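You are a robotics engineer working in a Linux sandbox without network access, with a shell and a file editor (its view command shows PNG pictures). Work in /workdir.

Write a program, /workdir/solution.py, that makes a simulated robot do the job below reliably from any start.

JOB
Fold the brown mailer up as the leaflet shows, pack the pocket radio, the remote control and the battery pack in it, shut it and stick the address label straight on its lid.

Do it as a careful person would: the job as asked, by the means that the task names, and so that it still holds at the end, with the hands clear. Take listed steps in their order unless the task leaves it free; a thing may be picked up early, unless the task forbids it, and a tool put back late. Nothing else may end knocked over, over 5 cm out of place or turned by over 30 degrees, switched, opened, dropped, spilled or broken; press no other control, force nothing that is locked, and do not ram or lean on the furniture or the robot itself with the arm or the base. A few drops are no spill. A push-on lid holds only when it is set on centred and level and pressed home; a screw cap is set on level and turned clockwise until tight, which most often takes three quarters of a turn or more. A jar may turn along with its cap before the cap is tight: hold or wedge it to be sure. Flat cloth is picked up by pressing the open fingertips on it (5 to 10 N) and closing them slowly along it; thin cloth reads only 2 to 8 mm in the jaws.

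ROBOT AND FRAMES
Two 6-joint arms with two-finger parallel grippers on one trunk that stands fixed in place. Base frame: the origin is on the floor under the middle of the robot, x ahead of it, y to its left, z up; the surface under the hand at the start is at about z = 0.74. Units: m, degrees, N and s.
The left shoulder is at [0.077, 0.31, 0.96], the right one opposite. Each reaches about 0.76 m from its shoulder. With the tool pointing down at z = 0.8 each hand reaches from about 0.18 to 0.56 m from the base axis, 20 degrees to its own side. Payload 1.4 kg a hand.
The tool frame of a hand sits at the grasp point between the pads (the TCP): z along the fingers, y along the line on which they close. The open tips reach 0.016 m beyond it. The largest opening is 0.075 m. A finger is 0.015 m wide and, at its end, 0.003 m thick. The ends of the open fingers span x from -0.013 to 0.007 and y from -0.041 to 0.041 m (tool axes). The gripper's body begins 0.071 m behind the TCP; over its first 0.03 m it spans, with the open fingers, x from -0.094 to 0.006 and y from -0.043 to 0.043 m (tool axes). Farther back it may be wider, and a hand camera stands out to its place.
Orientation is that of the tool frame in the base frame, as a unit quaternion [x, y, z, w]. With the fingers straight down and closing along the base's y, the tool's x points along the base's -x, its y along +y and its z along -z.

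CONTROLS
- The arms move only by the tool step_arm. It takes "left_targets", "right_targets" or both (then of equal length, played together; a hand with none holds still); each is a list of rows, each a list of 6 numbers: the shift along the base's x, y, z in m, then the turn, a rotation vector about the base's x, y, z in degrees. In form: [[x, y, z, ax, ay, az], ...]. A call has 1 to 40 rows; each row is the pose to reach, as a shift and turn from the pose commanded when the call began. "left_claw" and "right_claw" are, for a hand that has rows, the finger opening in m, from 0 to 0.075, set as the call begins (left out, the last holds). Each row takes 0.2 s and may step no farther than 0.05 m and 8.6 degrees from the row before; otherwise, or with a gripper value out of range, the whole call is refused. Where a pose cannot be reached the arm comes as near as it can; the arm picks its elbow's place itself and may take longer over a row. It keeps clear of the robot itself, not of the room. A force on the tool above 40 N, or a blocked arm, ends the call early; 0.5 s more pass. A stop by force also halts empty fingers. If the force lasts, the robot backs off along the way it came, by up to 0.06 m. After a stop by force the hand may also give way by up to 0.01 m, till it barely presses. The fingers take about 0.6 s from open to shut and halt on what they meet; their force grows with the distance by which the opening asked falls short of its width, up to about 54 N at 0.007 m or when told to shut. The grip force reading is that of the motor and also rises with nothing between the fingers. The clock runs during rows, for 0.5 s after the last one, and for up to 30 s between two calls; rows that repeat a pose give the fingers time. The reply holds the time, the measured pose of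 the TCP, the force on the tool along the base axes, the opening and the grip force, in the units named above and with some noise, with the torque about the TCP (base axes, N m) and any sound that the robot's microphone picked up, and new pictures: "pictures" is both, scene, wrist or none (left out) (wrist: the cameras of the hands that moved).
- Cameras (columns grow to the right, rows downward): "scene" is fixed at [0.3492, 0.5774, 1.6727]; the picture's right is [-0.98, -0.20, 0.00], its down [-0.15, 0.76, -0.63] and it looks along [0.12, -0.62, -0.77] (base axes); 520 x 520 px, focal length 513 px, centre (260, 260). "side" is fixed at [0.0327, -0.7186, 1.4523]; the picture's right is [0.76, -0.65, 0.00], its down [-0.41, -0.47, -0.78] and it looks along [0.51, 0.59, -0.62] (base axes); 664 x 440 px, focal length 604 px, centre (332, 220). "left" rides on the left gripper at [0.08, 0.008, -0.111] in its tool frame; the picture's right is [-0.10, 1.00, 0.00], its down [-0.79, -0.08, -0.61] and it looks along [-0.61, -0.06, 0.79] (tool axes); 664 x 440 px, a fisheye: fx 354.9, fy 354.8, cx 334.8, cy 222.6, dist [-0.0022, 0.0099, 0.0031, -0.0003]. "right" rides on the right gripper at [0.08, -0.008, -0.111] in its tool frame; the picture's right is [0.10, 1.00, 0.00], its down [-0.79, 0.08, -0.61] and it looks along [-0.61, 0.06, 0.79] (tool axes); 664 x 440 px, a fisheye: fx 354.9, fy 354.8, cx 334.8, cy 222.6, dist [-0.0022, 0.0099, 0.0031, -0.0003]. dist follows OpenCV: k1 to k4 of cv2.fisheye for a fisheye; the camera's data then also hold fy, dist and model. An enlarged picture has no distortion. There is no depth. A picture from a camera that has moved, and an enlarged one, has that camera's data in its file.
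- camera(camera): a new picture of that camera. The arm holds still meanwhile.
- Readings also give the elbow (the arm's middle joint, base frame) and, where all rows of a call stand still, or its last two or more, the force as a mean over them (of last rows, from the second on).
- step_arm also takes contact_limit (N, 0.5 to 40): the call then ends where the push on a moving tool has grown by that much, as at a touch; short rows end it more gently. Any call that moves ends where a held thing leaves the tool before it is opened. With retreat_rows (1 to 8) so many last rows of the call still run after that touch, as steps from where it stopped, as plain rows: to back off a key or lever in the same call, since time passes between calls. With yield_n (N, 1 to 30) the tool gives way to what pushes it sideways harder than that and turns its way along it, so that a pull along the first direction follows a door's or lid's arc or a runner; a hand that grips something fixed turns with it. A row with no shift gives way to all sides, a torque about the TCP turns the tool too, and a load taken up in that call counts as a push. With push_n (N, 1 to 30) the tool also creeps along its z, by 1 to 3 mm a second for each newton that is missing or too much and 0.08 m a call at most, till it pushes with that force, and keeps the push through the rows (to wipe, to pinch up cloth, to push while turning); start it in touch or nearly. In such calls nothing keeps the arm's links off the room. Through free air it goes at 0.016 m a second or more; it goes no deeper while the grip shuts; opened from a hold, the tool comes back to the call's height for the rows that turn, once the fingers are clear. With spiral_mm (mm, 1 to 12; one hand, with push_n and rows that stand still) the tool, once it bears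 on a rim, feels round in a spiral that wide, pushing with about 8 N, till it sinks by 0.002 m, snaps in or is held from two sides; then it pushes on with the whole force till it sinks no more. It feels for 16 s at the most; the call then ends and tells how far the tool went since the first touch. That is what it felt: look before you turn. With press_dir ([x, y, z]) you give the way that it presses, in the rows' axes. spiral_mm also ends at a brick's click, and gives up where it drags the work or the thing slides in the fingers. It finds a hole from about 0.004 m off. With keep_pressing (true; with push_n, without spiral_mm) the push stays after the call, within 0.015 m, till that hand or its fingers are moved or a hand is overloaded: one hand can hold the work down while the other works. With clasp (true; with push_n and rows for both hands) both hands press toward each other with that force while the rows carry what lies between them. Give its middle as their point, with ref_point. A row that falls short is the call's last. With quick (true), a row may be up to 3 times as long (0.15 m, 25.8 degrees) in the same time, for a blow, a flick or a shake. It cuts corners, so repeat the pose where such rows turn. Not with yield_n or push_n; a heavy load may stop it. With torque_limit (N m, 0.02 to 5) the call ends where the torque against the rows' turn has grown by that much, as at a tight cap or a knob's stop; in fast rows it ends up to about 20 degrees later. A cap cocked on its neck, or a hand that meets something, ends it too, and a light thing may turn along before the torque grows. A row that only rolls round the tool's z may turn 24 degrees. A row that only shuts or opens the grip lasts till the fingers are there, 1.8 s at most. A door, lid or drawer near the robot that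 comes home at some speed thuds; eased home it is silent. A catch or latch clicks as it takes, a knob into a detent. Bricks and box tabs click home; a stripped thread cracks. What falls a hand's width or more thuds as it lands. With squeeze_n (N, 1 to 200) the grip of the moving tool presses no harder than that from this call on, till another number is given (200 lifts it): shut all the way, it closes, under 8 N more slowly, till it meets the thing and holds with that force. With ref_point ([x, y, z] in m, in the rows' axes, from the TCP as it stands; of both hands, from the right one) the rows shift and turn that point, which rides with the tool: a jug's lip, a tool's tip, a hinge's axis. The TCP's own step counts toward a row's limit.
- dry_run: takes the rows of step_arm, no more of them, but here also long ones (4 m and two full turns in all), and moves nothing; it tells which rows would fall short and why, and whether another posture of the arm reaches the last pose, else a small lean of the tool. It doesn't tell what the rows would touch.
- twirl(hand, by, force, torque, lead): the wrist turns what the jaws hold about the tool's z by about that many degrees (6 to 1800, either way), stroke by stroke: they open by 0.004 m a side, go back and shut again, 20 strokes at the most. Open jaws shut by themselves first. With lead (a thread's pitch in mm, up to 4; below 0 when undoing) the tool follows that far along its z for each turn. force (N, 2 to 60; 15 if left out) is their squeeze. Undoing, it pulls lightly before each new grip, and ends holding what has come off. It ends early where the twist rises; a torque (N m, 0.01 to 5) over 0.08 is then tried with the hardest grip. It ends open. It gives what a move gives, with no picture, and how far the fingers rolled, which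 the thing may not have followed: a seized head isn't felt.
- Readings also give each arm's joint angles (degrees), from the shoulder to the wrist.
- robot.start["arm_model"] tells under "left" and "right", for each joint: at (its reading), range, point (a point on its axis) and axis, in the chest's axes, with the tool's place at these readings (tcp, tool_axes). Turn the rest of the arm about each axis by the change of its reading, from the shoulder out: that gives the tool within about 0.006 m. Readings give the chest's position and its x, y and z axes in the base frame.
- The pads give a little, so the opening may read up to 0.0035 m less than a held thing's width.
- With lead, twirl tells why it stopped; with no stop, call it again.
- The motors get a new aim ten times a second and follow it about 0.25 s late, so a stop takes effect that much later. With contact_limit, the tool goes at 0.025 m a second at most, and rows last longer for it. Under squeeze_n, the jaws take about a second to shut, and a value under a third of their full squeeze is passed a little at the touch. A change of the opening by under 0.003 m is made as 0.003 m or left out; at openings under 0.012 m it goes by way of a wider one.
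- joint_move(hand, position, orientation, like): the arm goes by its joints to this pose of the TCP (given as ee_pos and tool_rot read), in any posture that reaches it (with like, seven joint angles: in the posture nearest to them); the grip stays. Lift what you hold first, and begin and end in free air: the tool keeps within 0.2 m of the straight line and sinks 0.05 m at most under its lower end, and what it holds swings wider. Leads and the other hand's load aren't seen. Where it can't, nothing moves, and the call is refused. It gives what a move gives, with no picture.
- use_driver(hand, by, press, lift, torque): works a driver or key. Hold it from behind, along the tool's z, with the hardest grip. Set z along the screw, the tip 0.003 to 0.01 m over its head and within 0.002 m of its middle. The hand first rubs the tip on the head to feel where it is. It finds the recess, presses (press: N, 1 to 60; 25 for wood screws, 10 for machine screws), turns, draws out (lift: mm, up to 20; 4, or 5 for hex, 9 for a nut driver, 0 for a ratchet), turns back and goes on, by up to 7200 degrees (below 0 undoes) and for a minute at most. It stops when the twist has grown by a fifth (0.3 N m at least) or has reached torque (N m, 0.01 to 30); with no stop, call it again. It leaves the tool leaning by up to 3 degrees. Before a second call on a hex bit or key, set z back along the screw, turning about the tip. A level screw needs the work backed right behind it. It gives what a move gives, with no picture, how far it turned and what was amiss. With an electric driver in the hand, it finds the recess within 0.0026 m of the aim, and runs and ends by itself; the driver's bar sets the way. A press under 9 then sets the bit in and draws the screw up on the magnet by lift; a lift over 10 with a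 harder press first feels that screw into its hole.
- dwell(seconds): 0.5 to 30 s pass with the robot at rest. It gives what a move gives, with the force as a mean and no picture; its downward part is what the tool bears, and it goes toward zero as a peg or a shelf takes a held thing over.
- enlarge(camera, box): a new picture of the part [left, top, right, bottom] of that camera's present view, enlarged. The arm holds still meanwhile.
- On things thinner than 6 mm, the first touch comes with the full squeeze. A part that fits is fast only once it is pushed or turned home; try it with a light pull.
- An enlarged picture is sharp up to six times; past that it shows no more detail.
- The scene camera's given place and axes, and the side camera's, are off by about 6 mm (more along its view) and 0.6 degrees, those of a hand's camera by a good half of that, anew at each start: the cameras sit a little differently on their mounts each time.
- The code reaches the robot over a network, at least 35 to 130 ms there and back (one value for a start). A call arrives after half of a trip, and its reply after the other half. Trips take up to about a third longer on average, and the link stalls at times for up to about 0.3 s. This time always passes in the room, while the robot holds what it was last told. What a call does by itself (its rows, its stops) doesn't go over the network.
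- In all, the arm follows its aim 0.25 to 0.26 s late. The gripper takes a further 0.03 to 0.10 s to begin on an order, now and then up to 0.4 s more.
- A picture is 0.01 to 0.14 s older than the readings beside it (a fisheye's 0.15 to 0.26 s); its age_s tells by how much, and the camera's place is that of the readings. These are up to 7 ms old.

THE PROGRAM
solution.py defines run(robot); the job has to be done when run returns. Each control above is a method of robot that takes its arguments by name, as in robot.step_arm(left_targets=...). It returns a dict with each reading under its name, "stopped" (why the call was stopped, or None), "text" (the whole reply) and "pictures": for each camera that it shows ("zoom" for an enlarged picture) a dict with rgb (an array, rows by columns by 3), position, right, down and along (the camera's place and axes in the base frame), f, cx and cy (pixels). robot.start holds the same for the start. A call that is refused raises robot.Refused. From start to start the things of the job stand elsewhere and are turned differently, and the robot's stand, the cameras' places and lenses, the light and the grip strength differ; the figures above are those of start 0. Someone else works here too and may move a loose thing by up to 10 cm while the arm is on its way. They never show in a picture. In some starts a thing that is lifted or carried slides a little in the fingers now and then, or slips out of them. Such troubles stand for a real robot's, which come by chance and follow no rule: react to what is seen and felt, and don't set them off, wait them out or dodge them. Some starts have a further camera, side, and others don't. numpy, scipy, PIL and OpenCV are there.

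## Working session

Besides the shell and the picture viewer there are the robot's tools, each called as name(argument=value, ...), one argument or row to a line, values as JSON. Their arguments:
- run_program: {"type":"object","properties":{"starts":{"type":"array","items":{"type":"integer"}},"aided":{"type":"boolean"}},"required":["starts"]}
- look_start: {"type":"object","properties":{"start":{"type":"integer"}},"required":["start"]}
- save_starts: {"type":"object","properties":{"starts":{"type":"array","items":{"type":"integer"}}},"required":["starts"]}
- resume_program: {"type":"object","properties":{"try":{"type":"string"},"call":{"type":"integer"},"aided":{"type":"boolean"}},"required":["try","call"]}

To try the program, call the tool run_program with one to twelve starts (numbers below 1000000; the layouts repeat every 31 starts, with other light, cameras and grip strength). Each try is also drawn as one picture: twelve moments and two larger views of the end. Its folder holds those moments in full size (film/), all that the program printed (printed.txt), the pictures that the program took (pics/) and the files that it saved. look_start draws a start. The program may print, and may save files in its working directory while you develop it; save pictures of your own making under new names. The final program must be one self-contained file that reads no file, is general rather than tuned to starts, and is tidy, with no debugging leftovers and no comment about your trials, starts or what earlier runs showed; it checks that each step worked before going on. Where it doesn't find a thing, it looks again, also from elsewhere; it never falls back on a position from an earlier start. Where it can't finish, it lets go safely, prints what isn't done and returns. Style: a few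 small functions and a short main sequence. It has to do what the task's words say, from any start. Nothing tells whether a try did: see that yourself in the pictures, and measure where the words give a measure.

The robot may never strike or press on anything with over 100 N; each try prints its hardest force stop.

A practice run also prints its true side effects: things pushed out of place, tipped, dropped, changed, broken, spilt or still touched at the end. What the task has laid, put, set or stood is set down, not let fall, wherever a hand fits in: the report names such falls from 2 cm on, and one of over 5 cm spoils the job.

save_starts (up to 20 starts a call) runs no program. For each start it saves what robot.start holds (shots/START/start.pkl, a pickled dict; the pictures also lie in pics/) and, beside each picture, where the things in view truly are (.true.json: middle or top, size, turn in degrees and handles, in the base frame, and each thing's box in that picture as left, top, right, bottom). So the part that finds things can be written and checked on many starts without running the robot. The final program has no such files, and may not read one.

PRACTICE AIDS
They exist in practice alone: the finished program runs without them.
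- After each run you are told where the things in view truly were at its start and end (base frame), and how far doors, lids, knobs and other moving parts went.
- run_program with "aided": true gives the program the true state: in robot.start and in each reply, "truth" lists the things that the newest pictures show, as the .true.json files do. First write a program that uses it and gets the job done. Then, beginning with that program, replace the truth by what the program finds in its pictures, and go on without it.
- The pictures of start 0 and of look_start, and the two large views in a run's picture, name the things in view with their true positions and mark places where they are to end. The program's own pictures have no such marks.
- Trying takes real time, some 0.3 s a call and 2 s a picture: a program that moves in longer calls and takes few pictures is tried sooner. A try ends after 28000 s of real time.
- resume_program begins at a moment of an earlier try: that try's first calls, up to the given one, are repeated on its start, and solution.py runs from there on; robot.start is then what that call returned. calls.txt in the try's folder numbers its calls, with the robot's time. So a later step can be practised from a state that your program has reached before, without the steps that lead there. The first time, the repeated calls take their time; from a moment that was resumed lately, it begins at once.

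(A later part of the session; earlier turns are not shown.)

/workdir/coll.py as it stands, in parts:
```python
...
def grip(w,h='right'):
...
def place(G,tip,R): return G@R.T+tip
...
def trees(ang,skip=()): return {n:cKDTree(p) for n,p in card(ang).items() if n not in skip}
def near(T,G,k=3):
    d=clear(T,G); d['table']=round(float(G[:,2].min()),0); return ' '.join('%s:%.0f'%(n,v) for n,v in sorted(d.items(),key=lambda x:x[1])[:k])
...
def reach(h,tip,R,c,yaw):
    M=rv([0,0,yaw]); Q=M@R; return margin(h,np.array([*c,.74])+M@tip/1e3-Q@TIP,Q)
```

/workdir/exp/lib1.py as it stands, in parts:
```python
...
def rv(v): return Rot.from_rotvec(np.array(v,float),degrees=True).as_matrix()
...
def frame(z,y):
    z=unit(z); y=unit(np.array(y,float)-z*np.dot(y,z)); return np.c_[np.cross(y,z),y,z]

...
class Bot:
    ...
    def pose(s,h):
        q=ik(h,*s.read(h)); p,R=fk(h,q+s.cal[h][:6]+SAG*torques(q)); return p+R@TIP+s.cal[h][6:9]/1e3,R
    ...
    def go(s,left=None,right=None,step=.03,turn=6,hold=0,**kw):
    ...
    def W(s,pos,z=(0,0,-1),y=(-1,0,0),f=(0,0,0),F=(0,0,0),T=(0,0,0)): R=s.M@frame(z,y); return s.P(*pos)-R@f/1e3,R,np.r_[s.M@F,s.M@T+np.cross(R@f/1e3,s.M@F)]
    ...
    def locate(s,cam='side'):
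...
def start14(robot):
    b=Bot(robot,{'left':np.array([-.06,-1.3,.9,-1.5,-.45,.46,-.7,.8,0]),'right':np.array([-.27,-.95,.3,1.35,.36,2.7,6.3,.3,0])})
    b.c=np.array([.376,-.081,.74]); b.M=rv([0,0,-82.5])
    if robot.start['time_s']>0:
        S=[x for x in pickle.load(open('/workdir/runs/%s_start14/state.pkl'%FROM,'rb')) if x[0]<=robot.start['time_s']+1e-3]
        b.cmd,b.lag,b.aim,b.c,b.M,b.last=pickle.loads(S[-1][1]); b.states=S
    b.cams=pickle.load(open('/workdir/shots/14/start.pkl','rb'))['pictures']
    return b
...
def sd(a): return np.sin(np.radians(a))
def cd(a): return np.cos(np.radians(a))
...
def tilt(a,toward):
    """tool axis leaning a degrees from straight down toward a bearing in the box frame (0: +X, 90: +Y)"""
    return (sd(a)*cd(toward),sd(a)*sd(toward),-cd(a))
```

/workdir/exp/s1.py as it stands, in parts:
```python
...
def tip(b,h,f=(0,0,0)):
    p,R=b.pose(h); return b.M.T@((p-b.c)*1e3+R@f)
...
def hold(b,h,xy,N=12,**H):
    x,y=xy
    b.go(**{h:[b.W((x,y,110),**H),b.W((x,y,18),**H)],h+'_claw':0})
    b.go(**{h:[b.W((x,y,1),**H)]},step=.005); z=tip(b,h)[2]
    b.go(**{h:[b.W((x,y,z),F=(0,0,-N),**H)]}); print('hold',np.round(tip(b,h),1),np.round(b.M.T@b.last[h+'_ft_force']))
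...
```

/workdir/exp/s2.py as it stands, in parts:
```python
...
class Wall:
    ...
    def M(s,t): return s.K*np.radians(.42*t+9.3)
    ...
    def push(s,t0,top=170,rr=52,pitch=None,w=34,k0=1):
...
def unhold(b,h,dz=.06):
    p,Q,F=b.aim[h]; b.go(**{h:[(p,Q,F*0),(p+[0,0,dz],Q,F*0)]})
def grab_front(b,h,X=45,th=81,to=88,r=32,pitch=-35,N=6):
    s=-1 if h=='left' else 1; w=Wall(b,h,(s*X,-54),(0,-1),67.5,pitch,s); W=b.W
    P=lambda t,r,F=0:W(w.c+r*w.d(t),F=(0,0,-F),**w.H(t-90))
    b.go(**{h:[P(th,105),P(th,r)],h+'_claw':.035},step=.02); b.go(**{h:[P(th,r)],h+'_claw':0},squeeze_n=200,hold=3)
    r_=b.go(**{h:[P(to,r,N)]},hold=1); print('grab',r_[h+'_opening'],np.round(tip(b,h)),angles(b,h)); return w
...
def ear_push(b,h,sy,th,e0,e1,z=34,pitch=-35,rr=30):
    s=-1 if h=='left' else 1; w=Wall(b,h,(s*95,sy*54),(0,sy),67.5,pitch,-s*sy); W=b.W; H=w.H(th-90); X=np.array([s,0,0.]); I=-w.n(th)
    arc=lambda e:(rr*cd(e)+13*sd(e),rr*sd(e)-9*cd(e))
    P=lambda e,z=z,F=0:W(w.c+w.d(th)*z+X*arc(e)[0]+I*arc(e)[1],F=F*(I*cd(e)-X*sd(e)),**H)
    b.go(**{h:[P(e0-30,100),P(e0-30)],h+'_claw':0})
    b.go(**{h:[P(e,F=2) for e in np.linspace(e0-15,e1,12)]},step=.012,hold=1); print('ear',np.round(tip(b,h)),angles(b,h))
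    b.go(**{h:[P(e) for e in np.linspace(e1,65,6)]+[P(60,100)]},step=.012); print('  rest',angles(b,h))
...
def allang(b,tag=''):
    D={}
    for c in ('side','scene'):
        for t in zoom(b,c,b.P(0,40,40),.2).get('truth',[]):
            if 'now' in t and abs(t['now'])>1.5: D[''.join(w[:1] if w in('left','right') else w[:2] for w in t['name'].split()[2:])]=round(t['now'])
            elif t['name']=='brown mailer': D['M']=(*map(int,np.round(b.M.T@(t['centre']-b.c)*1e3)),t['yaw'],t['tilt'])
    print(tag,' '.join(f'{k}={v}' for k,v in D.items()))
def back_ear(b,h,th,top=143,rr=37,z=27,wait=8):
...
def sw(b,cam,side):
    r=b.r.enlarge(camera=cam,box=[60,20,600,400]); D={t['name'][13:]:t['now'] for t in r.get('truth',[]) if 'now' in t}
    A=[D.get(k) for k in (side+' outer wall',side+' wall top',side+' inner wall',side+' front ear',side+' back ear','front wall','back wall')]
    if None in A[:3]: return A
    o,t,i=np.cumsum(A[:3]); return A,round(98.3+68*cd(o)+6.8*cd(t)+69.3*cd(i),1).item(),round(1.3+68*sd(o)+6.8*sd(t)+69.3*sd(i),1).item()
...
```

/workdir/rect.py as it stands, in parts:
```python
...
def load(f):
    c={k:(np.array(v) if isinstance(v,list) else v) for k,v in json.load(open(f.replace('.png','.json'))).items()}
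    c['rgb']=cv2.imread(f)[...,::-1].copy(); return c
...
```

```bash
cd /workdir
cat > exp/e18.py <<'EOF'
FROM='054'
def run(robot):
    b=start14(robot); W=b.W; h='left'; o='right'; s=-1; b.locate()
    def H(lean): R=rv([0,s*lean,0])@frame((0,0,-1),(-1,0,0))@rv([0,-28,0]); return dict(z=R[:,2],y=R[:,1])
    def P(x,z,lean=0,w=0,F=(0,0),Y=-15): return W((s*x,Y,z),f=(0,s*w/2,0),F=(s*F[0],0,F[1]),**H(lean))
    show=lambda tag,w=0:print(tag,b.last[h+'_opening'],np.round(tip(b,h,(0,s*w/2,0))),*sw(b,h,h))
    b.go(left=[P(94,24)],left_claw=0,squeeze_n=20,hold=4); show('sq20')
    b.go(left=[P(95,22,F=(0,-8))],hold=1); show('press')
    p,Q,F=b.aim[o]; b.go(right=[(p,Q,F*0)],right_claw=.03,hold=2); b.go(right=[(p+[0,0,.08],Q,F*0)]); show('free')
    def B(th,off=5,X=100,F=0,up=0):
        d=np.array([0,cd(th),sd(th)]); I=np.array([0,-sd(th),cd(th)]); R=rv([th-90,0,0])@frame(tilt(58,180),(-1,0,0))
        return W(np.array([X,54,1.3+up])+d*38-I*off,z=R[:,2],y=R[:,1],F=I*F)
    b.go(right=[W((200,0,150),z=tilt(45,170),y=(-1,0,0)),B(66,22,190,up=50),B(66,22,160),B(66,22)],right_claw=0); show('behind')
    b.go(left=[P(95,24)],left_claw=.013,hold=2); show('loose')
    for th in (75,84,90,95):
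        b.go(right=[B(th,F=5)],step=.006,hold=1); show(th); allang(b)
        b.go(left=[P(95,24)],left_claw=0,squeeze_n=14,hold=4); b.go(left=[P(95,22,F=(0,-12))],hold=1); show(' sq')
        b.go(left=[P(95,24)],left_claw=.013,hold=2); show(' loose')
EOF
tail -3 runs/054_start14/calls.txt; ./mk e18 $(tail -1 runs/054_start14/calls.txt | cut -d' ' -f1)
```

```text
136 167.5 s enlarge
137 167.6 s enlarge
138 167.6 s enlarge
  File "/workdir/solution.py", line 43, in go
    if not (np.all(q>LIM[:,0]+1) and np.all(q<LIM[:,1]-1)): raise RuntimeError(f'reach {h} {np.round(s.M.T@(w[0]-s.c)*1e3)} {q}')
                                                            ^^^^^^^^^^^^^^^^^^^^^^^^^^^^^^^^^^^^^^^^^^^^^^^^^^^^^^^^^^^^^^^^^^^^^
RuntimeError: reach right [191.  77.  87.] [-16.2774  67.7255  56.603   88.7378  39.6519 -21.8261]
```

```bash
cd /workdir; sed -i 's/R=rv(\[th-90,0,0\])@frame(tilt(58,180),(-1,0,0))/R=frame(tilt(56,176),(-1,0,0))/; s/X=100,F=0/X=106,F=0/' exp/e18.py; ./mk e18 138
```

```text
dry ok 49 calls
```

resume_program(
  try="runs/054_start14",
  call=138,
  aided=true,
)

```text
start 14: the program ran to its end; ended at 205 s after 49 calls; force stops 0; side effects: ml box left side is still touched; ml box left inner is still touched; ml box right back ear is still touched; picture: runs/055_start14/film.png
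truly, at the start (base frame, m): brown mailer middle [0.376, -0.081, 0.741], turned -82.0 degrees; pocket radio middle [0.334, 0.216, 0.748], turned -82.0 degrees; brown mailer inside top [0.38, -0.08, 0.743], turned -82.0 degrees; remote control middle [0.462, 0.275, 0.748], turned -116.0 degrees; battery pack middle [0.545, 0.192, 0.748], turned -96.0 degrees; address label middle [0.449, -0.428, 0.815], turned -71.0 degrees; brown mailer front wall middle [0.289, -0.093, 0.741], turned to 0.0 degrees (shut 90.0, open 0.0); brown mailer right front ear middle [0.306, -0.21, 0.741], turned to -0.0 degrees (shut 90.0, open 0.0); brown mailer right outer wall middle [0.393, -0.212, 0.741], turned to -0.0 degrees (shut 90.0, open 0.0); brown mailer left front ear middle [0.274, 0.025, 0.741], turned to -0.0 degrees (shut 90.0, open 0.0); brown mailer right wall top middle [0.398, -0.249, 0.741], turned to 0.0 degrees (shut 90.0, open 0.0); brown mailer back wall middle [0.463, -0.069, 0.741], turned to -0.0 degrees (shut 90.0, open 0.0); brown mailer left outer wall middle [0.358, 0.05, 0.741], turned to -0.0 degrees (shut 90.0, open 0.0); brown mailer right back ear middle [0.477, -0.187, 0.741], turned to 0.0 degrees (shut 90.0, open 0.0); brown mailer right inner wall middle [0.403, -0.286, 0.741], turned to 0.0 degrees (shut 90.0, open 0.0); brown mailer left wall top middle [0.353, 0.087, 0.741], turned to 0.0 degrees (shut 90.0, open 0.0)
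truly, at the end (base frame, m): brown mailer middle [0.345, -0.08, 0.742], turned -98.0 degrees; pocket radio middle [0.337, 0.227, 0.748], turned -86.0 degrees; brown mailer inside top [0.349, -0.081, 0.743], turned -98.0 degrees; remote control middle [0.462, 0.275, 0.748], turned -116.0 degrees; battery pack middle [0.545, 0.192, 0.748], turned -96.0 degrees; address label middle [0.449, -0.428, 0.815], turned -71.0 degrees; brown mailer left front ear middle [0.33, 0.018, 0.774], turned to 89.9 degrees (shut 90.0, open 0.0); brown mailer right back ear middle [0.387, -0.205, 0.775], turned to 20.9 degrees (shut 90.0, open 0.0); brown mailer left outer wall middle [0.36, 0.017, 0.776], turned to 90.3 degrees (shut 90.0, open 0.0); brown mailer left inner wall middle [0.358, 0.008, 0.78], turned to 122.4 degrees (shut 90.0, open 0.0); brown mailer left wall top middle [0.359, 0.014, 0.812], turned to 52.1 degrees (shut 90.0, open 0.0); brown mailer left back ear middle [0.404, 0.007, 0.781], turned to 89.9 degrees (shut 90.0, open 0.0); brown mailer right lid wing middle [0.426, -0.206, 0.853], turned to 0.2 degrees (shut 90.0, open 0.0); brown mailer right outer wall middle [0.326, -0.212, 0.742], turned to 0.2 degrees (shut 90.0, open 0.0); brown mailer right wall top middle [0.32, -0.248, 0.742], turned to -0.1 degrees (shut 90.0, open 0.0); brown mailer front wall middle [0.292, -0.073, 0.775], turned to 90.1 degrees (shut 90.0, open 0.0)
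truly, parts that move: brown mailer front wall turns from 90 (shut) to 0 (open) degrees: 0 at the start, 0 to 91.3 on the way, 90.1 at the end; brown mailer right front ear turns from 90 (shut) to 0 (open) degrees: -0 at the start, -0 to 0.1 on the way, 0.1 at the end; brown mailer right outer wall turns from 90 (shut) to 0 (open) degrees: -0 at the start, -0 to 0.6 on the way, 0.2 at the end; brown mailer left front ear turns from 90 (shut) to 0 (open) degrees: -0 at the start, -0 to 90 on the way, 89.9 at the end; brown mailer right wall top turns from 90 (shut) to 0 (open) degrees: 0 at the start, -0.1 to 0 on the way, -0.1 at the end; brown mailer back wall turns from 90 (shut) to 0 (open) degrees: -0 at the start, -0 to 64.7 on the way, 64.7 at the end; brown mailer left outer wall turns from 90 (shut) to 0 (open) degrees: -0 at the start, -0 to 90.4 on the way, 90.3 at the end; brown mailer right back ear turns from 90 (shut) to 0 (open) degrees: 0 at the start, 0 to 23.1 on the way, 20.9 at the end
sq20 0.0151 [-94. -13.  22.] [89.9, 56.4, 115.8, 89.5, 89.8, 91.3, 64.3] 83.2 4.4
press 0.0143 [-95. -14.  19.] [90.0, 56.8, 116.6, 89.5, 89.9, 91.3, 64.4] 84.6 4.2
free 0.014 [-95. -14.  19.] [90.0, 57.0, 116.5, 89.5, 89.9, 91.2, 64.7] 84.8 4.1
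behind 0.0137 [-96. -13.  19.] [90.0, 57.4, 116.6, 89.5, 89.9, 91.0, None] 85.3 4.0
loose 0.0148 [-95. -13.  21.] [89.9, 57.0, 115.8, 89.5, 89.9, 90.9, None] 83.9 4.3
75 0.0151 [-96. -17.  21.] [89.9, 57.0, 115.6, 89.5, 89.8, 90.9, None] 83.7 4.3
 M=(-2, -12, 2, -96.0, 0) lfrea=90 rbaea=20 louwa=90 linwa=116 lwato=57 lbaea=90 frwa=91
 sq 0.0151 [-97. -19.  19.] [89.9, 57.1, 115.5, 89.5, 89.8, 90.8, None] 83.7 4.3
 loose 0.0151 [-97. -17.  20.] [89.9, 57.1, 115.5, 89.5, 89.8, 90.7, None] 83.7 4.3
84 0.0154 [-96. -18.  21.] [89.9, 57.0, 115.5, 89.5, 89.8, 90.6, None] 83.6 4.3
 M=(-3, -15, 2, -97.0, 0) lfrea=90 rbaea=23 louwa=90 linwa=116 lwato=57 lbaea=90 frwa=91
 sq 0.0154 [-97. -20.  19.] [89.9, 56.9, 115.5, 89.5, 89.8, 90.5, None] 83.4 4.3
 loose 0.0154 [-97. -19.  20.] [89.9, 56.2, 116.2, 89.5, 89.7, 90.5, None] 83.5 4.4
90 0.014 [-98. -20.  20.] [90.2, 53.7, 120.3, 89.7, 89.8, 90.4, None] 85.6 4.4
 M=(-4, -18, 2, -98.0, 0) lfrea=90 rbaea=22 louwa=90 linwa=121 lwato=53 lbaea=90 frwa=90
 sq 0.0143 [-100.  -21.   16.] [90.3, 51.9, 122.4, 90.0, 89.9, 90.3, None] 86.0 4.5
 loose 0.014 [-99. -19.  17.] [90.3, 51.9, 122.3, 89.9, 89.9, 90.3, None] 85.9 4.5
95 0.0143 [-100.  -20.   17.] [90.3, 51.9, 122.4, 89.9, 89.9, 90.2, None] 86.0 4.5
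 M=(-5, -21, 2, -98.0, 0) lfrea=90 rbaea=22 louwa=90 linwa=122 lwato=52 lbaea=90 frwa=90
 sq 0.0143 [-99. -23.  15.] [90.3, 52.0, 122.3, 89.9, 89.9, 90.1, None] 86.0 4.5
 loose 0.014 [-100.  -21.   17.] [90.3, 52.1, 122.4, 89.9, 89.9, 90.1, None] 86.3 4.4
```

```bash
cd /workdir
cat > t.py <<'EOF'
import json,glob,numpy as np,collections
D=collections.defaultdict(list)
for d in glob.glob('shots/*'):
    T={}
    for f in glob.glob(d+'/pics/*.true.json'):
        j=json.load(open(f))
        for t in (j if isinstance(j,list) else j.get('things',j)): T[t['name']]=t
    if 'brown mailer' not in T: continue
    K={'':(0,0),'front wall':(0,-54),'back wall':(0,54),'right outer wall':(98.3,0),'left outer wall':(-98.3,0),'right inner wall':(173.1,0),'left inner wall':(-173.1,0),'lid':(0,122.2)}
    A=[];B=[]
    for n,t in T.items():
        if n.startswith('brown mailer') and n[13:] in K: A.append(K[n[13:]]); B.append((t.get('pivot') or t['centre'])[:2])
    if len(A)<3: continue
    A=np.array(A)@[1,1j]; B=np.array(B)@[1,1j]*1e3; a=np.angle(((B-B.mean())*np.conj(A-A.mean())).sum()); c=B.mean()-np.exp(1j*a)*A.mean()
    for n,t in T.items():
        if 'pivot' in t:
            f=lambda p:((p[0]+1j*p[1])*1e3-c)*np.exp(-1j*a)
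            q=[f(t['pivot']),f(t['centre']),f(t['handles'][0]) if 'handles' in t else 0]
            D[n[13:].replace('left ','').replace('right ','')].append([v for z in q for v in (abs(z.real),z.imag)])
for n,v in D.items(): print(n,len(v),np.round(np.mean(v,0),2),np.round(np.std(v,0)[:4],1))
EOF
python3 t.py
```

```text
inner wall 49 [ 1.7310e+02  2.0000e-02  2.0664e+02 -3.0000e-02  2.3245e+02  7.0000e-02] [0.3 0.2 0.3 0.4]
wall top 57 [ 1.6631e+02 -2.0000e-02  1.6988e+02 -0.0000e+00  0.0000e+00  0.0000e+00] [0.3 0.3 0.3 0.4]
outer wall 58 [ 9.837e+01 -2.000e-02  1.325e+02  3.000e-02  0.000e+00  0.000e+00] [0.3 0.3 0.3 0.3]
back ear 36 [ 94.94  88.69 118.85  86.6  136.97  82.8 ] [0.3 0.4 0.3 0.3]
front ear 62 [ 94.91 -88.73 118.87 -86.62 136.98 -82.81] [0.3 0.3 0.3 0.3]
lid wing 12 [ 86.97 172.75 112.2  174.24 137.71 184.29] [0.3 0.3 0.3 0.2]
back wall 25 [ 0.25 54.07  0.25 88.04  0.    0.  ] [0.1 0.2 0.2 0.3]
front wall 33 [  0.23 -54.09   0.23 -87.74   0.     0.  ] [0.2 0.3 0.2 0.3]
lid 6 [4.0000e-02 1.2221e+02 4.6000e-01 1.7466e+02 0.0000e+00 0.0000e+00] [0.  0.3 0.3 0.2]
```

```bash
cd /workdir
cat > t.py <<'EOF'
from coll import *
G=np.concatenate(grip(2.6)); d=lambda t:np.array([0,-cd(t),sd(t)])
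for back in (50,66):
 for X,pitch in ((60,-30),(85,-30),(85,-40),(85,-48)):
  o=[]
  for t in (130,140,148):
    R=rv([-(t-90),0,0])@frame((0,0,-1),(0,-1,0))@rv([0,pitch,0]); p=np.array([X,-54,1.3])+28*d(t)
    T=trees(dict(back=back,lid=6,front=t),skip=('front','fearR')); o.append(near(T,place(G,p,R),2))
    o.append(str([round(reach('right',p,R,c,y)) for c in ((.36,-.06),(.40,-.06),(.40,0)) for y in (-90,-105)]))
  print(back,X,pitch,*o)
EOF
python3 t.py
```

```text
50 60 -30 base:17 table:18 [19, 39, 10, 31, 11, 37] lid:5 wingR:5 [4, 25, -9, 15, -12, 21] back:0 lid:1 [-10, 12, -99, 0, -99, 5]
50 85 -30 base:17 table:18 [18, 38, 9, 30, 11, 36] lid:6 wingR:7 [3, 23, -9, 14, -10, 20] bearR:0 back:1 [-10, 11, -99, 1, -99, 5]
50 85 -40 base:16 table:18 [22, 36, 13, 36, 18, 34] lid:5 wingR:7 [7, 32, -4, 23, 0, 29] back:0 bearR:0 [-5, 19, -20, 10, -19, 20]
50 85 -48 base:16 innerR:17 [24, 30, 16, 30, 25, 29] wingR:5 lid:6 [10, 27, 0, 27, 7, 24] bearR:0 table:0 [-1, 25, -14, 18, -9, 21]
66 60 -30 wingR:1 lid:4 [19, 39, 10, 31, 11, 37] back:0 wingR:0 [4, 25, -9, 15, -12, 21] lid:0 wingR:0 [-10, 12, -99, 0, -99, 5]
66 85 -30 lid:4 wingR:4 [18, 38, 9, 30, 11, 36] lid:0 bearR:0 [3, 23, -9, 14, -10, 20] back:1 lid:1 [-10, 11, -99, 1, -99, 5]
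66 85 -40 lid:3 wingR:6 [22, 36, 13, 36, 18, 34] back:0 lid:1 [7, 32, -4, 23, 0, 29] back:1 lid:1 [-5, 19, -20, 10, -19, 20]
66 85 -48 wingR:3 lid:5 [24, 30, 16, 30, 25, 29] back:1 lid:1 [10, 27, 0, 27, 7, 24] table:0 back:1 [-1, 25, -14, 18, -9, 21]
```

```bash
cd /workdir; cat > exp/e19.py <<'EOF'
FROM='044'
def run(robot):
    b=start14(robot); W=b.W; b.locate(); h='right'; o='left'; X=60
    w=Wall(b,h,(X,-54),(0,-1),67.5,-30,1)
    t=tip(b,h); X=t[0]; r=t[2]/sd(75); ex=0; Y=54
    al=lambda be:np.interp(be,[0,10,50,90,145],[82,86,102,106,114])
    def P(be,k=1,dn=None):
        hp=np.array([X,Y,1.3])+106*w.d(be); Ft=np.interp(be,[0,50,90,145],[1,3,5.5,6.5])+ex; Fa=np.interp(be,[5,20,50,145],[0,6,9,9])
        F=k*(-Fa*w.d(be)-Ft*w.n(be)) if dn is None else np.array([0,0,-dn*k])
        return W(hp+r*w.d(al(be)),F=F,T=np.cross(-r*w.d(al(be))/1e3,F),**w.H(al(be)-90))
    def beta():
        p,R=b.pose(h); z=b.M.T@R[:,2]; a=np.degrees(np.arctan2(-z[2],z[1])); q=tip(b,h)-r*w.d(a)-[0,Y,1.3]
        return np.degrees(np.arctan2(q[2],-q[1])),np.hypot(q[1],q[2]),a
    b.go(right=[P(6,0)],step=.01)
    b.M=rv([0,0,-97]); b.c=np.array([.375,-.075,.74])-b.M[:,1]*.054; b.go(right=[P(6,0)],step=.01,hold=1)
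    hold(b,o,(-50,155),18,z=tilt(42,8),y=(0,1,0)); y0=tip(b,o)[1]; t0=6
    for be in (20,35,50,65,80,95,105,112):
        b.go(right=[P(x) for x in np.linspace(t0,be,4)[1:]]); t0=be; Y=54+tip(b,o)[1]-y0; m,rad,a=beta(); ex=np.clip(ex+.4*(be-m),-4,8); print(be,round(m),round(ex,1),end='; ')
    b.go(right=[P(112)],hold=15); allang(b,'top'); ex=0
    b.go(right=[P(be,max(0,(be-50)/70)) for be in range(105,44,-5)]); unhold(b,o,.05)
    b.go(left=[W((-150,140,110),z=tilt(42,8),y=(0,1,0)),W((-220,40,130),z=tilt(42,8),y=(0,1,0))]); b.c+=[.04,0,0]
    b.go(right=[P(be,0) for be in range(40,-1,-5)]); b.M=rv([0,0,-92]); b.c=np.array([.385,-.075,.74]); b.go(right=[W(w.c+r*w.d(80),F=(0,0,-5),**w.H(-10))],step=.01,hold=1); allang(b,'back'); b.locate()
    w=Wall(b,h,(tip(b,h)[0],-54),(0,-1),67.5,-30,1)
    hold(b,o,(-55,28),18,z=tilt(42,0),y=(0,1,0))
    w.push(80,pitch=-35); allang(b); b.locate(); print(b.c,b.M[:2,0])
EOF
./mk e19 45
```

```text
dry ok 43 calls
```

resume_program(
  try="runs/044_start14",
  call=45,
  aided=true,
)

```text
start 14: the program ran to its end; ended at 121 s after 43 calls; force stops 0; side effects: ml box is still touched; picture: runs/056_start14/film.png
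truly, at the start (base frame, m): brown mailer middle [0.376, -0.081, 0.741], turned -82.0 degrees; pocket radio middle [0.334, 0.216, 0.748], turned -82.0 degrees; brown mailer inside top [0.38, -0.08, 0.743], turned -82.0 degrees; remote control middle [0.462, 0.275, 0.748], turned -116.0 degrees; battery pack middle [0.545, 0.192, 0.748], turned -96.0 degrees; address label middle [0.449, -0.428, 0.815], turned -71.0 degrees; brown mailer front wall middle [0.289, -0.093, 0.741], turned to 0.0 degrees (shut 90.0, open 0.0); brown mailer right front ear middle [0.306, -0.21, 0.741], turned to -0.0 degrees (shut 90.0, open 0.0); brown mailer right outer wall middle [0.393, -0.212, 0.741], turned to -0.0 degrees (shut 90.0, open 0.0); brown mailer left front ear middle [0.274, 0.025, 0.741], turned to -0.0 degrees (shut 90.0, open 0.0); brown mailer right wall top middle [0.398, -0.249, 0.741], turned to 0.0 degrees (shut 90.0, open 0.0); brown mailer back wall middle [0.463, -0.069, 0.741], turned to -0.0 degrees (shut 90.0, open 0.0); brown mailer left outer wall middle [0.358, 0.05, 0.741], turned to -0.0 degrees (shut 90.0, open 0.0); brown mailer right back ear middle [0.477, -0.187, 0.741], turned to 0.0 degrees (shut 90.0, open 0.0); brown mailer right inner wall middle [0.403, -0.286, 0.741], turned to 0.0 degrees (shut 90.0, open 0.0); brown mailer left wall top middle [0.353, 0.087, 0.741], turned to 0.0 degrees (shut 90.0, open 0.0)
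truly, at the end (base frame, m): brown mailer middle [0.39, -0.078, 0.741], turned -85.0 degrees; pocket radio middle [0.336, 0.222, 0.748], turned -84.0 degrees; brown mailer inside top [0.394, -0.077, 0.743], turned -85.0 degrees; remote control middle [0.462, 0.275, 0.748], turned -116.0 degrees; battery pack middle [0.545, 0.192, 0.748], turned -96.0 degrees; address label middle [0.449, -0.428, 0.815], turned -71.0 degrees; brown mailer left back ear middle [0.455, 0.047, 0.766], turned to 0.8 degrees (shut 90.0, open 0.0); brown mailer left outer wall middle [0.379, 0.054, 0.741], turned to 0.0 degrees (shut 90.0, open 0.0); brown mailer back wall middle [0.466, -0.071, 0.767], turned to 48.6 degrees (shut 90.0, open 0.0); brown mailer right front ear middle [0.332, -0.2, 0.772], turned to -20.2 degrees (shut 90.0, open 0.0); brown mailer front wall middle [0.33, -0.083, 0.775], turned to 79.7 degrees (shut 90.0, open 0.0); brown mailer left front ear middle [0.312, 0.034, 0.772], turned to -20.2 degrees (shut 90.0, open 0.0); brown mailer left wall top middle [0.376, 0.092, 0.742], turned to -0.0 degrees (shut 90.0, open 0.0); brown mailer left lid wing middle [0.509, 0.045, 0.835], turned to 0.9 degrees (shut 90.0, open 0.0); brown mailer left inner wall middle [0.373, 0.128, 0.742], turned to -0.0 degrees (shut 90.0, open 0.0); brown mailer lid middle [0.519, -0.067, 0.835], turned to 5.8 degrees (shut 90.0, open 0.0)
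truly, parts that move: brown mailer front wall turns from 90 (shut) to 0 (open) degrees: 0 at the start, 0 to 148.9 on the way, 79.7 at the end; brown mailer right front ear turns from 90 (shut) to 0 (open) degrees: -0 at the start, -32.2 to 0.2 on the way, -20.2 at the end; brown mailer right outer wall turns from 90 (shut) to 0 (open) degrees: -0 at the start, -0 to 0.4 on the way, 0.1 at the end; brown mailer left front ear turns from 90 (shut) to 0 (open) degrees: -0 at the start, -32.2 to -0 on the way, -20.2 at the end; brown mailer right wall top turns from 90 (shut) to 0 (open) degrees: 0 at the start, -0.1 to 0 on the way, -0.1 at the end; brown mailer back wall turns from 90 (shut) to 0 (open) degrees: -0 at the start, -0 to 107 on the way, 48.6 at the end; brown mailer left outer wall turns from 90 (shut) to 0 (open) degrees: -0 at the start, -0 to 0.7 on the way, 0 at the end; brown mailer right back ear turns from 90 (shut) to 0 (open) degrees: 0 at the start, 0 to 0.1 on the way, 0.1 at the end
hold [-50.4 152.7   2. ] [-1. -2. 17.]
20 23 -1.1; 35 34 -0.7; 50 46 0.8; 65 56 4.3; 80 88 1.2; 95 98 0.0; 105 102 1.3; 112 114 0.4; top M=(0, 81, 53, -92.0, 107) bawa=107
back M=(-2, -5, 3, -91.0, 2) frwa=78 bawa=49
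hold [-55.9  25.5   4.7] [-1. -1. 15.]
open [ 68. -52.  53.] lbaea=1 frwa=80 bawa=48 lliwi=1
115 [ 66. -21.  51.] [-54.  26.   3.] [-6. -0.  4.] lbaea=1 frwa=110 bawa=49
170 [63.  2. 29.] [-55.  27.   3.] [-2. -4. 22.] rfrea=-32 lbaea=1 lfrea=-32 frwa=149 bawa=49
rest lbaea=1 bawa=49 rfrea=-20 frwa=80 lfrea=-20 lliwi=1 li=6
 M=(5, 10, 1, -85.0, 0) bawa=49 rfrea=-20 frwa=80 lfrea=-20 li=6
[ 0.39   -0.0777  0.74  ] [ 0.0823 -0.9966]
```

```bash
cd /workdir
cat >> exp/s2.py <<'EOF'
def SP(b,h,pitch=-28,Y=-15):
    s=-1 if h=='left' else 1
    def P(x,z,lean,w=0,F=(0,0),Y=Y):
        R=rv([0,s*lean,0])@frame((0,0,-1),(-1,0,0))@rv([0,pitch,0]); return b.W((s*x,Y,z),f=(0,s*w/2,0),F=(s*F[0],0,F[1]),z=R[:,2],y=R[:,1])
    return P,lambda tag,w=0:print(tag,b.last[h+'_opening'],np.round(tip(b,h,(0,s*w/2,0))),*sw(b,h,h))
def outer_up(b,h,G,lift=50):
    o='left' if h=='right' else 'right'; P,show=SP(b,h)
    p,Q,F=G(76,8); b.go(**{o:[(p,Q,F*0),(p+[0,0,lift/1e3],Q,F*0)],h:[P(275,120,30),P(270,55,50,Y=-25)],h+'_claw':0})
    b.go(**{h:[P(250,27,50,Y=-25),P(215,20,50,Y=-25)]},step=.015); show('under')
    b.go(**{o:[(p,Q,F*0),(p,Q,F)],h:[P(213,32,50,Y=-20),P(205,55,50)]},step=.01)
    b.go(**{h:[P(182,85,50),P(140,92,50,F=(-1.5,0)),P(100,85,50,F=(-2,0))]},step=.015,hold=12); show('90')
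    b.go(**{h:[P(140,90,50),P(190,70,50),P(235,110,45),P(220,170,35)]},step=.02); show('rest')
def holder(b,h,X,r=30,pitch=-35):
    s=-1 if h=='left' else 1; w=Wall(b,h,(X,-54),(0,-1),67.5,pitch,s)
    return lambda t,F:b.W(w.c+r*w.d(t),F=(0,0,-F),T=w.ax*w.K*np.radians(t-80),**w.H(t-90))
def letgo(b,h,up=.08,w=.03):
    p,Q,F=b.aim[h]; b.go(**{h:[(p,Q,F*0)],h+'_claw':w},hold=2); b.go(**{h:[(p+[0,0,up],Q,F*0)]})
EOF
cat > exp/e20.py <<'EOF'
FROM='056'
def run(robot):
    b=start14(robot); W=b.W
    grab_front(b,'right',X=50,th=80,to=82,r=30); unhold(b,'left',.09); G=holder(b,'right',50)
    b.go(left=[W((-220,40,140),z=tilt(40,10),y=(0,1,0)),W((-220,40,140),z=tilt(45,10),y=(-1,0,0))]); b.go(right=[G(82,0)])
    b.M=rv([0,0,-90]); b.c=np.array([.385,-.075,.74]); b.go(right=[G(82,0)],step=.01); b.go(right=[G(82,10)],hold=1); b.locate(); print(b.c,tip(b,'right')); G=holder(b,'right',tip(b,'right')[0])
    back_ear(b,'left',49,z=32)
    b.go(left=[W((-150,-20,140),z=tilt(35,20),y=(-1,0,0))])
    ear_push(b,'left',-1,82,-20,156)
    b.go(left=[W((-200,-20,130),z=tilt(35,20),y=(-1,0,0))]); b.locate(); G=holder(b,'right',tip(b,'right')[0])
    outer_up(b,'left',G); allang(b); b.locate()
EOF
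tail -1 runs/056_start14/calls.txt; ./mk e20 $(tail -1 runs/056_start14/calls.txt | cut -d' ' -f1)
```

```text
88 121.1 s enlarge
dry ok 43 calls
```

resume_program(
  try="runs/056_start14",
  call=88,
  aided=true,
)

```text
start 14: the program ran to its end; ended at 179 s after 43 calls; force stops 0; side effects: ml box front is still touched; picture: runs/057_start14/film.png
truly, at the start (base frame, m): brown mailer middle [0.376, -0.081, 0.741], turned -82.0 degrees; pocket radio middle [0.334, 0.216, 0.748], turned -82.0 degrees; brown mailer inside top [0.38, -0.08, 0.743], turned -82.0 degrees; remote control middle [0.462, 0.275, 0.748], turned -116.0 degrees; battery pack middle [0.545, 0.192, 0.748], turned -96.0 degrees; address label middle [0.449, -0.428, 0.815], turned -71.0 degrees; brown mailer front wall middle [0.289, -0.093, 0.741], turned to 0.0 degrees (shut 90.0, open 0.0); brown mailer right front ear middle [0.306, -0.21, 0.741], turned to -0.0 degrees (shut 90.0, open 0.0); brown mailer right outer wall middle [0.393, -0.212, 0.741], turned to -0.0 degrees (shut 90.0, open 0.0); brown mailer left front ear middle [0.274, 0.025, 0.741], turned to -0.0 degrees (shut 90.0, open 0.0); brown mailer right wall top middle [0.398, -0.249, 0.741], turned to 0.0 degrees (shut 90.0, open 0.0); brown mailer back wall middle [0.463, -0.069, 0.741], turned to -0.0 degrees (shut 90.0, open 0.0); brown mailer left outer wall middle [0.358, 0.05, 0.741], turned to -0.0 degrees (shut 90.0, open 0.0); brown mailer right back ear middle [0.477, -0.187, 0.741], turned to 0.0 degrees (shut 90.0, open 0.0); brown mailer right inner wall middle [0.403, -0.286, 0.741], turned to 0.0 degrees (shut 90.0, open 0.0); brown mailer left wall top middle [0.353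, 0.087, 0.741], turned to 0.0 degrees (shut 90.0, open 0.0)
truly, at the end (base frame, m): brown mailer middle [0.394, -0.087, 0.741], turned -91.0 degrees; pocket radio middle [0.336, 0.222, 0.748], turned -84.0 degrees; brown mailer inside top [0.398, -0.087, 0.743], turned -91.0 degrees; remote control middle [0.462, 0.275, 0.748], turned -116.0 degrees; battery pack middle [0.545, 0.192, 0.748], turned -96.0 degrees; address label middle [0.449, -0.428, 0.815], turned -71.0 degrees; brown mailer front wall middle [0.331, -0.086, 0.774], turned to 74.9 degrees (shut 90.0, open 0.0); brown mailer right front ear middle [0.323, -0.203, 0.771], turned to -16.1 degrees (shut 90.0, open 0.0); brown mailer right outer wall middle [0.392, -0.219, 0.742], turned to 0.4 degrees (shut 90.0, open 0.0); brown mailer left inner wall middle [0.398, 0.088, 0.818], turned to 1.4 degrees (shut 90.0, open 0.0); brown mailer right wall top middle [0.391, -0.257, 0.742], turned to -0.1 degrees (shut 90.0, open 0.0); brown mailer left front ear middle [0.357, 0.01, 0.779], turned to 85.7 degrees (shut 90.0, open 0.0); brown mailer back wall middle [0.472, -0.089, 0.766], turned to 46.7 degrees (shut 90.0, open 0.0); brown mailer right back ear middle [0.468, -0.207, 0.765], turned to 0.1 degrees (shut 90.0, open 0.0); brown mailer left wall top middle [0.397, 0.063, 0.791], turned to 1.3 degrees (shut 90.0, open 0.0); brown mailer right inner wall middle [0.39, -0.294, 0.742], turned to -0.1 degrees (shut 90.0, open 0.0)
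truly, parts that move: brown mailer front wall turns from 90 (shut) to 0 (open) degrees: 0 at the start, 0 to 148.9 on the way, 74.9 at the end; brown mailer right front ear turns from 90 (shut) to 0 (open) degrees: -0 at the start, -32.2 to 0.2 on the way, -16.1 at the end; brown mailer right outer wall turns from 90 (shut) to 0 (open) degrees: -0 at the start, -0 to 1.3 on the way, 0.4 at the end; brown mailer left front ear turns from 90 (shut) to 0 (open) degrees: -0 at the start, -32.2 to 165.1 on the way, 85.7 at the end; brown mailer right wall top turns from 90 (shut) to 0 (open) degrees: 0 at the start, -0.1 to 0 on the way, -0.1 at the end; brown mailer back wall turns from 90 (shut) to 0 (open) degrees: -0 at the start, -0 to 107 on the way, 46.7 at the end; brown mailer left outer wall turns from 90 (shut) to 0 (open) degrees: -0 at the start, -0.2 to 86.8 on the way, 86.8 at the end; brown mailer right back ear turns from 90 (shut) to 0 (open) degrees: 0 at the start, 0 to 0.1 on the way, 0.1 at the end
grab 0.0022 [ 50. -52.  32.] frwa=79 rfrea=-16 lbaea=1 bawa=49 lfrea=-16 lliwi=1
[ 0.387  -0.0784  0.74  ] [ 45.3432 -59.5338  31.8961]
behind [-132.   91.   16.] lbaea=1 frwa=81 rfrea=-16 lliwi=1 rouwa=1 bawa=49
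ear [-104.   44.   48.] lbaea=76 frwa=82 rfrea=-16 lliwi=1 lfrea=-16 rouwa=1 bawa=54
ear [-60.  58.  48.] lbaea=143 frwa=81 rfrea=-16 bawa=46 lliwi=1 rouwa=1 li=6 lfrea=-16
 M=(1, 0, 2, -89.0, 0) lbaea=143 frwa=81 rfrea=-16 bawa=46 li=6 lfrea=-16
rest M=(1, 0, 2, -89.0, 0) frwa=81 rfrea=-16 lbaea=78 lfrea=-16
ear [-78. -44.  35.] lfrea=165 frwa=81 rfrea=-16 rouwa=1 lbaea=78 bawa=46
  rest frwa=81 rfrea=-16 lfrea=86 rouwa=1 lbaea=78 bawa=46
under 0.0 [-224.  -21.   16.] [2.0, -0.9, -0.8, 85.7, None, 57.0, 46.1] 242.4 4.2
90 0.0 [-98. -17.  86.] [86.8, 4.1, 3.1, 88.4, 87.1, 74.9, 46.7] 97.2 145.1
rest 0.0 [-219.  -15.  169.] None 1.3 1.4 85.7 None 74.9 46.7
 M=(7, 4, 1, -91.0, 0) frwa=75 rfrea=-16 lfrea=86 bawa=47
```

```bash
cd /workdir; cat >> exp/s2.py <<'EOF'
def ear_holder(b,h,a=33,hh=38):
    s=-1 if h=='left' else 1
    def E(th,F=0,out=0,X=97):
        d=np.array([0,cd(th),sd(th)]); I=np.array([0,-sd(th),cd(th)]); R=frame((0,0,-1),(-1,0,0))@rv([0,np.interp(th,[45,90],[-12,-42]),0])
        return b.W(np.array([s*X,54,1.3])+d*hh+I*a-R[:,2]*out,z=R[:,2],y=R[:,1],F=(0,0,-F))
    return E
EOF
cat > exp/e21.py <<'EOF'
FROM='057'
def run(robot):
    b=start14(robot); W=b.W
    b.go(right=[holder(b,'right',tip(b,'right')[0])(82,0)]); letgo(b,'right'); b.go(right=[W((200,-20,150),z=tilt(30,180),y=(0,-1,0))],left=[W((-150,-40,190),z=tilt(30,0),y=(0,1,0))]); b.locate()
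    grab_front(b,'left',X=40,th=79,to=82,r=30); G=holder(b,'left',-40); b.go(left=[G(82,0)])
    b.M=rv([0,0,-88]); b.c=np.array([.385,.02,.74]); b.go(left=[G(82,0)],step=.015); b.go(left=[G(82,10)],hold=1); b.locate(); print(b.c,tip(b,'left')); G=holder(b,'left',tip(b,'left')[0])
    b.go(right=[W((220,40,140),z=tilt(45,170),y=(-1,0,0))])
    back_ear(b,'right',47,z=32,top=150)
    b.go(right=[W((150,-20,140),z=tilt(35,160),y=(-1,0,0))])
    ear_push(b,'right',-1,82,-16,150)
    b.go(right=[W((200,-20,130),z=tilt(35,160),y=(-1,0,0))]); b.locate(); G=holder(b,'left',tip(b,'left')[0])
    outer_up(b,'right',G); b.go(left=[G(82,10)]); allang(b); b.locate()
    E=ear_holder(b,'right'); b.go(right=[E(45,out=130,X=101),E(45,out=50,X=101),E(45,X=101)],right_claw=.03); b.go(right=[E(45,X=99)],right_claw=0,squeeze_n=200,hold=3); print(b.last['right_opening'],tip(b,'right'))
    b.go(right=[E(t,(t-45)/4) for t in range(50,91,5)],hold=2); print(tip(b,'right')); allang(b)
EOF
./mk e21 $(tail -1 runs/057_start14/calls.txt | cut -d' ' -f1);tail -1 runs/057_start14/calls.txt
```

```text
dry ok 54 calls
131 178.6 s enlarge
```

resume_program(
  try="runs/057_start14",
  call=131,
  aided=true,
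)

```text
start 14: the program ran to its end; ended at 251 s after 54 calls; force stops 0; side effects: ml box front is still touched; ml box right back ear is still touched; ml box left inner is still touched; picture: runs/058_start14/film.png
truly, at the start (base frame, m): brown mailer middle [0.376, -0.081, 0.741], turned -82.0 degrees; pocket radio middle [0.334, 0.216, 0.748], turned -82.0 degrees; brown mailer inside top [0.38, -0.08, 0.743], turned -82.0 degrees; remote control middle [0.462, 0.275, 0.748], turned -116.0 degrees; battery pack middle [0.545, 0.192, 0.748], turned -96.0 degrees; address label middle [0.449, -0.428, 0.815], turned -71.0 degrees; brown mailer front wall middle [0.289, -0.093, 0.741], turned to 0.0 degrees (shut 90.0, open 0.0); brown mailer right front ear middle [0.306, -0.21, 0.741], turned to -0.0 degrees (shut 90.0, open 0.0); brown mailer right outer wall middle [0.393, -0.212, 0.741], turned to -0.0 degrees (shut 90.0, open 0.0); brown mailer left front ear middle [0.274, 0.025, 0.741], turned to -0.0 degrees (shut 90.0, open 0.0); brown mailer right wall top middle [0.398, -0.249, 0.741], turned to 0.0 degrees (shut 90.0, open 0.0); brown mailer back wall middle [0.463, -0.069, 0.741], turned to -0.0 degrees (shut 90.0, open 0.0); brown mailer left outer wall middle [0.358, 0.05, 0.741], turned to -0.0 degrees (shut 90.0, open 0.0); brown mailer right back ear middle [0.477, -0.187, 0.741], turned to 0.0 degrees (shut 90.0, open 0.0); brown mailer right inner wall middle [0.403, -0.286, 0.741], turned to 0.0 degrees (shut 90.0, open 0.0); brown mailer left wall top middle [0.353, 0.087, 0.741], turned to 0.0 degrees (shut 90.0, open 0.0)
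truly, at the end (base frame, m): brown mailer middle [0.391, 0.026, 0.741], turned -88.0 degrees; pocket radio middle [0.336, 0.222, 0.748], turned -84.0 degrees; brown mailer inside top [0.395, 0.026, 0.743], turned -88.0 degrees; remote control middle [0.462, 0.275, 0.748], turned -116.0 degrees; battery pack middle [0.545, 0.192, 0.748], turned -96.0 degrees; address label middle [0.449, -0.428, 0.815], turned -71.0 degrees; brown mailer right back ear middle [0.432, -0.067, 0.778], turned to 89.5 degrees (shut 90.0, open 0.0); brown mailer right outer wall middle [0.396, -0.097, 0.765], turned to 44.2 degrees (shut 90.0, open 0.0); brown mailer front wall middle [0.332, 0.023, 0.775], turned to 80.7 degrees (shut 90.0, open 0.0); brown mailer left front ear middle [0.351, 0.121, 0.778], turned to 85.6 degrees (shut 90.0, open 0.0); brown mailer right front ear middle [0.359, -0.072, 0.778], turned to 85.1 degrees (shut 90.0, open 0.0); brown mailer right wall top middle [0.397, -0.123, 0.791], turned to 1.3 degrees (shut 90.0, open 0.0); brown mailer right inner wall middle [0.399, -0.149, 0.818], turned to 1.3 degrees (shut 90.0, open 0.0); brown mailer right lid wing middle [0.467, -0.083, 0.86], turned to 0.2 degrees (shut 90.0, open 0.0); brown mailer left outer wall middle [0.386, 0.149, 0.765], turned to 44.0 degrees (shut 90.0, open 0.0); brown mailer back wall middle [0.451, 0.029, 0.775], turned to 79.1 degrees (shut 90.0, open 0.0)
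truly, parts that move: brown mailer front wall turns from 90 (shut) to 0 (open) degrees: 0 at the start, 0 to 82.4 on the way, 80.7 at the end; brown mailer right front ear turns from 90 (shut) to 0 (open) degrees: -0 at the start, -20.2 to 164.7 on the way, 85.1 at the end; brown mailer right outer wall turns from 90 (shut) to 0 (open) degrees: -0 at the start, -0 to 87.5 on the way, 44.2 at the end; brown mailer left front ear turns from 90 (shut) to 0 (open) degrees: -0 at the start, -20.2 to 165.1 on the way, 85.6 at the end; brown mailer right wall top turns from 90 (shut) to 0 (open) degrees: 0 at the start, -0.1 to 11.8 on the way, 1.3 at the end; brown mailer back wall turns from 90 (shut) to 0 (open) degrees: -0 at the start, -0 to 79.1 on the way, 79.1 at the end; brown mailer left outer wall turns from 90 (shut) to 0 (open) degrees: -0 at the start, -0 to 88.2 on the way, 44 at the end; brown mailer right back ear turns from 90 (shut) to 0 (open) degrees: 0 at the start, 0 to 152.5 on the way, 89.5 at the end
grab 0.0022 [-40. -56.  29.] frwa=81 lfrea=86 louwa=44 lwato=1 lbaea=78 linwa=1 bawa=47 rfrea=-16
[0.3828 0.0202 0.74  ] [-41.2581 -57.9461  28.3051]
behind [129.  88.  10.] frwa=81 lfrea=86 louwa=44 lwato=1 lbaea=78
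ear [104.  46.  48.] rbaea=77 frwa=81 lfrea=86 louwa=44 rfrea=-16 lwato=1
ear [59. 60. 41.] rbaea=152 frwa=81 lfrea=86 bawa=46 louwa=44 li=6 lwato=1
 M=(0, 0, 1, -89.0, 0) rbaea=152 frwa=81 lfrea=86 bawa=46 louwa=44 li=6
rest M=(0, 0, 1, -89.0, 0) frwa=81 lfrea=86 rbaea=84 louwa=44 rfrea=-16
ear [ 80. -43.  34.] rfrea=165 frwa=80 lfrea=86 louwa=44 rbaea=84 lwato=1 lbaea=78
  rest frwa=80 lfrea=86 rfrea=85 louwa=44 lwato=1 lbaea=78 rbaea=84 linwa=1
under 0.0 [220. -24.  17.] [1.9, 0.1, -0.1, 85.1, None, 52.8, None] 242.3 6.1
90 0.0 [ 98. -17.  86.] [87.5, 3.7, 2.6, 88.7, 87.7, 75.2, None] 96.5 145.2
rest 0.0 [220. -16. 170.] None 1.3 1.4 85.2 None 75.1 47.2
 M=(-3, 4, 1, -87.0, 0) frwa=81 lfrea=86 louwa=44 lbaea=78 bawa=47 rfrea=85
0.002 [96.2854 54.79   51.9161]
[94.9845 25.7398 43.5016]
 M=(0, 0, 1, -88.0, 0) rbaea=90 rouwa=44 frwa=81 lfrea=86 rfrea=85 louwa=44 bawa=79
```

```bash
cd /workdir; cat >> exp/s2.py <<'EOF'
def roll(b,h,mid=None,sq=14):
    P,show=SP(b,h)
    b.go(**{h:[P(225,165,35),P(232,105,45),P(190,72,50)],h+'_claw':0})
    b.go(**{h:[P(140,95,50,F=(-1.5,0)),P(102,105,50,F=(-2,0))]},step=.012); show('90')
    b.go(**{h:[P(102,105,50,70,F=(-2,0))],h+'_claw':.07},**(mid or {}),step=.012,hold=1); show('open',70)
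    b.go(**{h:[P(80,104,50,70,F=(-2,0)),P(102,40,50,-70,F=(-2,0))]},step=.012); show('in',70)
    b.go(**{h:[P(101,35,l,-70,F=(0,-2)) for l in (40,30,20)]},step=.012); show('turn',70)
    r=b.go(**{h:[P(101,z,l,-w,F=(0,-3)) for z,l,w in ((34,15,55),(32,10,40),(30,5,25),(28,0,10))],h+'_claw':0},squeeze_n=sq,step=.005,hold=3); show('shut'); print(r['text'][:0],[k for k in r if k not in b.r.start])
    return P,show
EOF
cat > exp/e22.py <<'EOF'
FROM='058'
def run(robot):
    b=start14(robot); W=b.W; E=ear_holder(b,'right')
    b.go(right=[E(95,15,X=94)],hold=1); allang(b)
    letgo(b,'left',.11); b.go(left=[W((-200,-20,180),z=tilt(35,0),y=(0,1,0)),W((-225,-15,170),z=tilt(35,20),y=(-1,0,0))]); allang(b)
    P,show=roll(b,'left',dict(right=[E(102,18,X=94)])); allang(b)
    b.go(left=[P(96,22,0,F=(0,-15))],hold=2); show('press'); allang(b)
EOF
./mk e22 $(tail -1 runs/058_start14/calls.txt | cut -d' ' -f1);tail -1 runs/058_start14/calls.txt
```

```text
dry ok 25 calls
185 250.6 s enlarge
```

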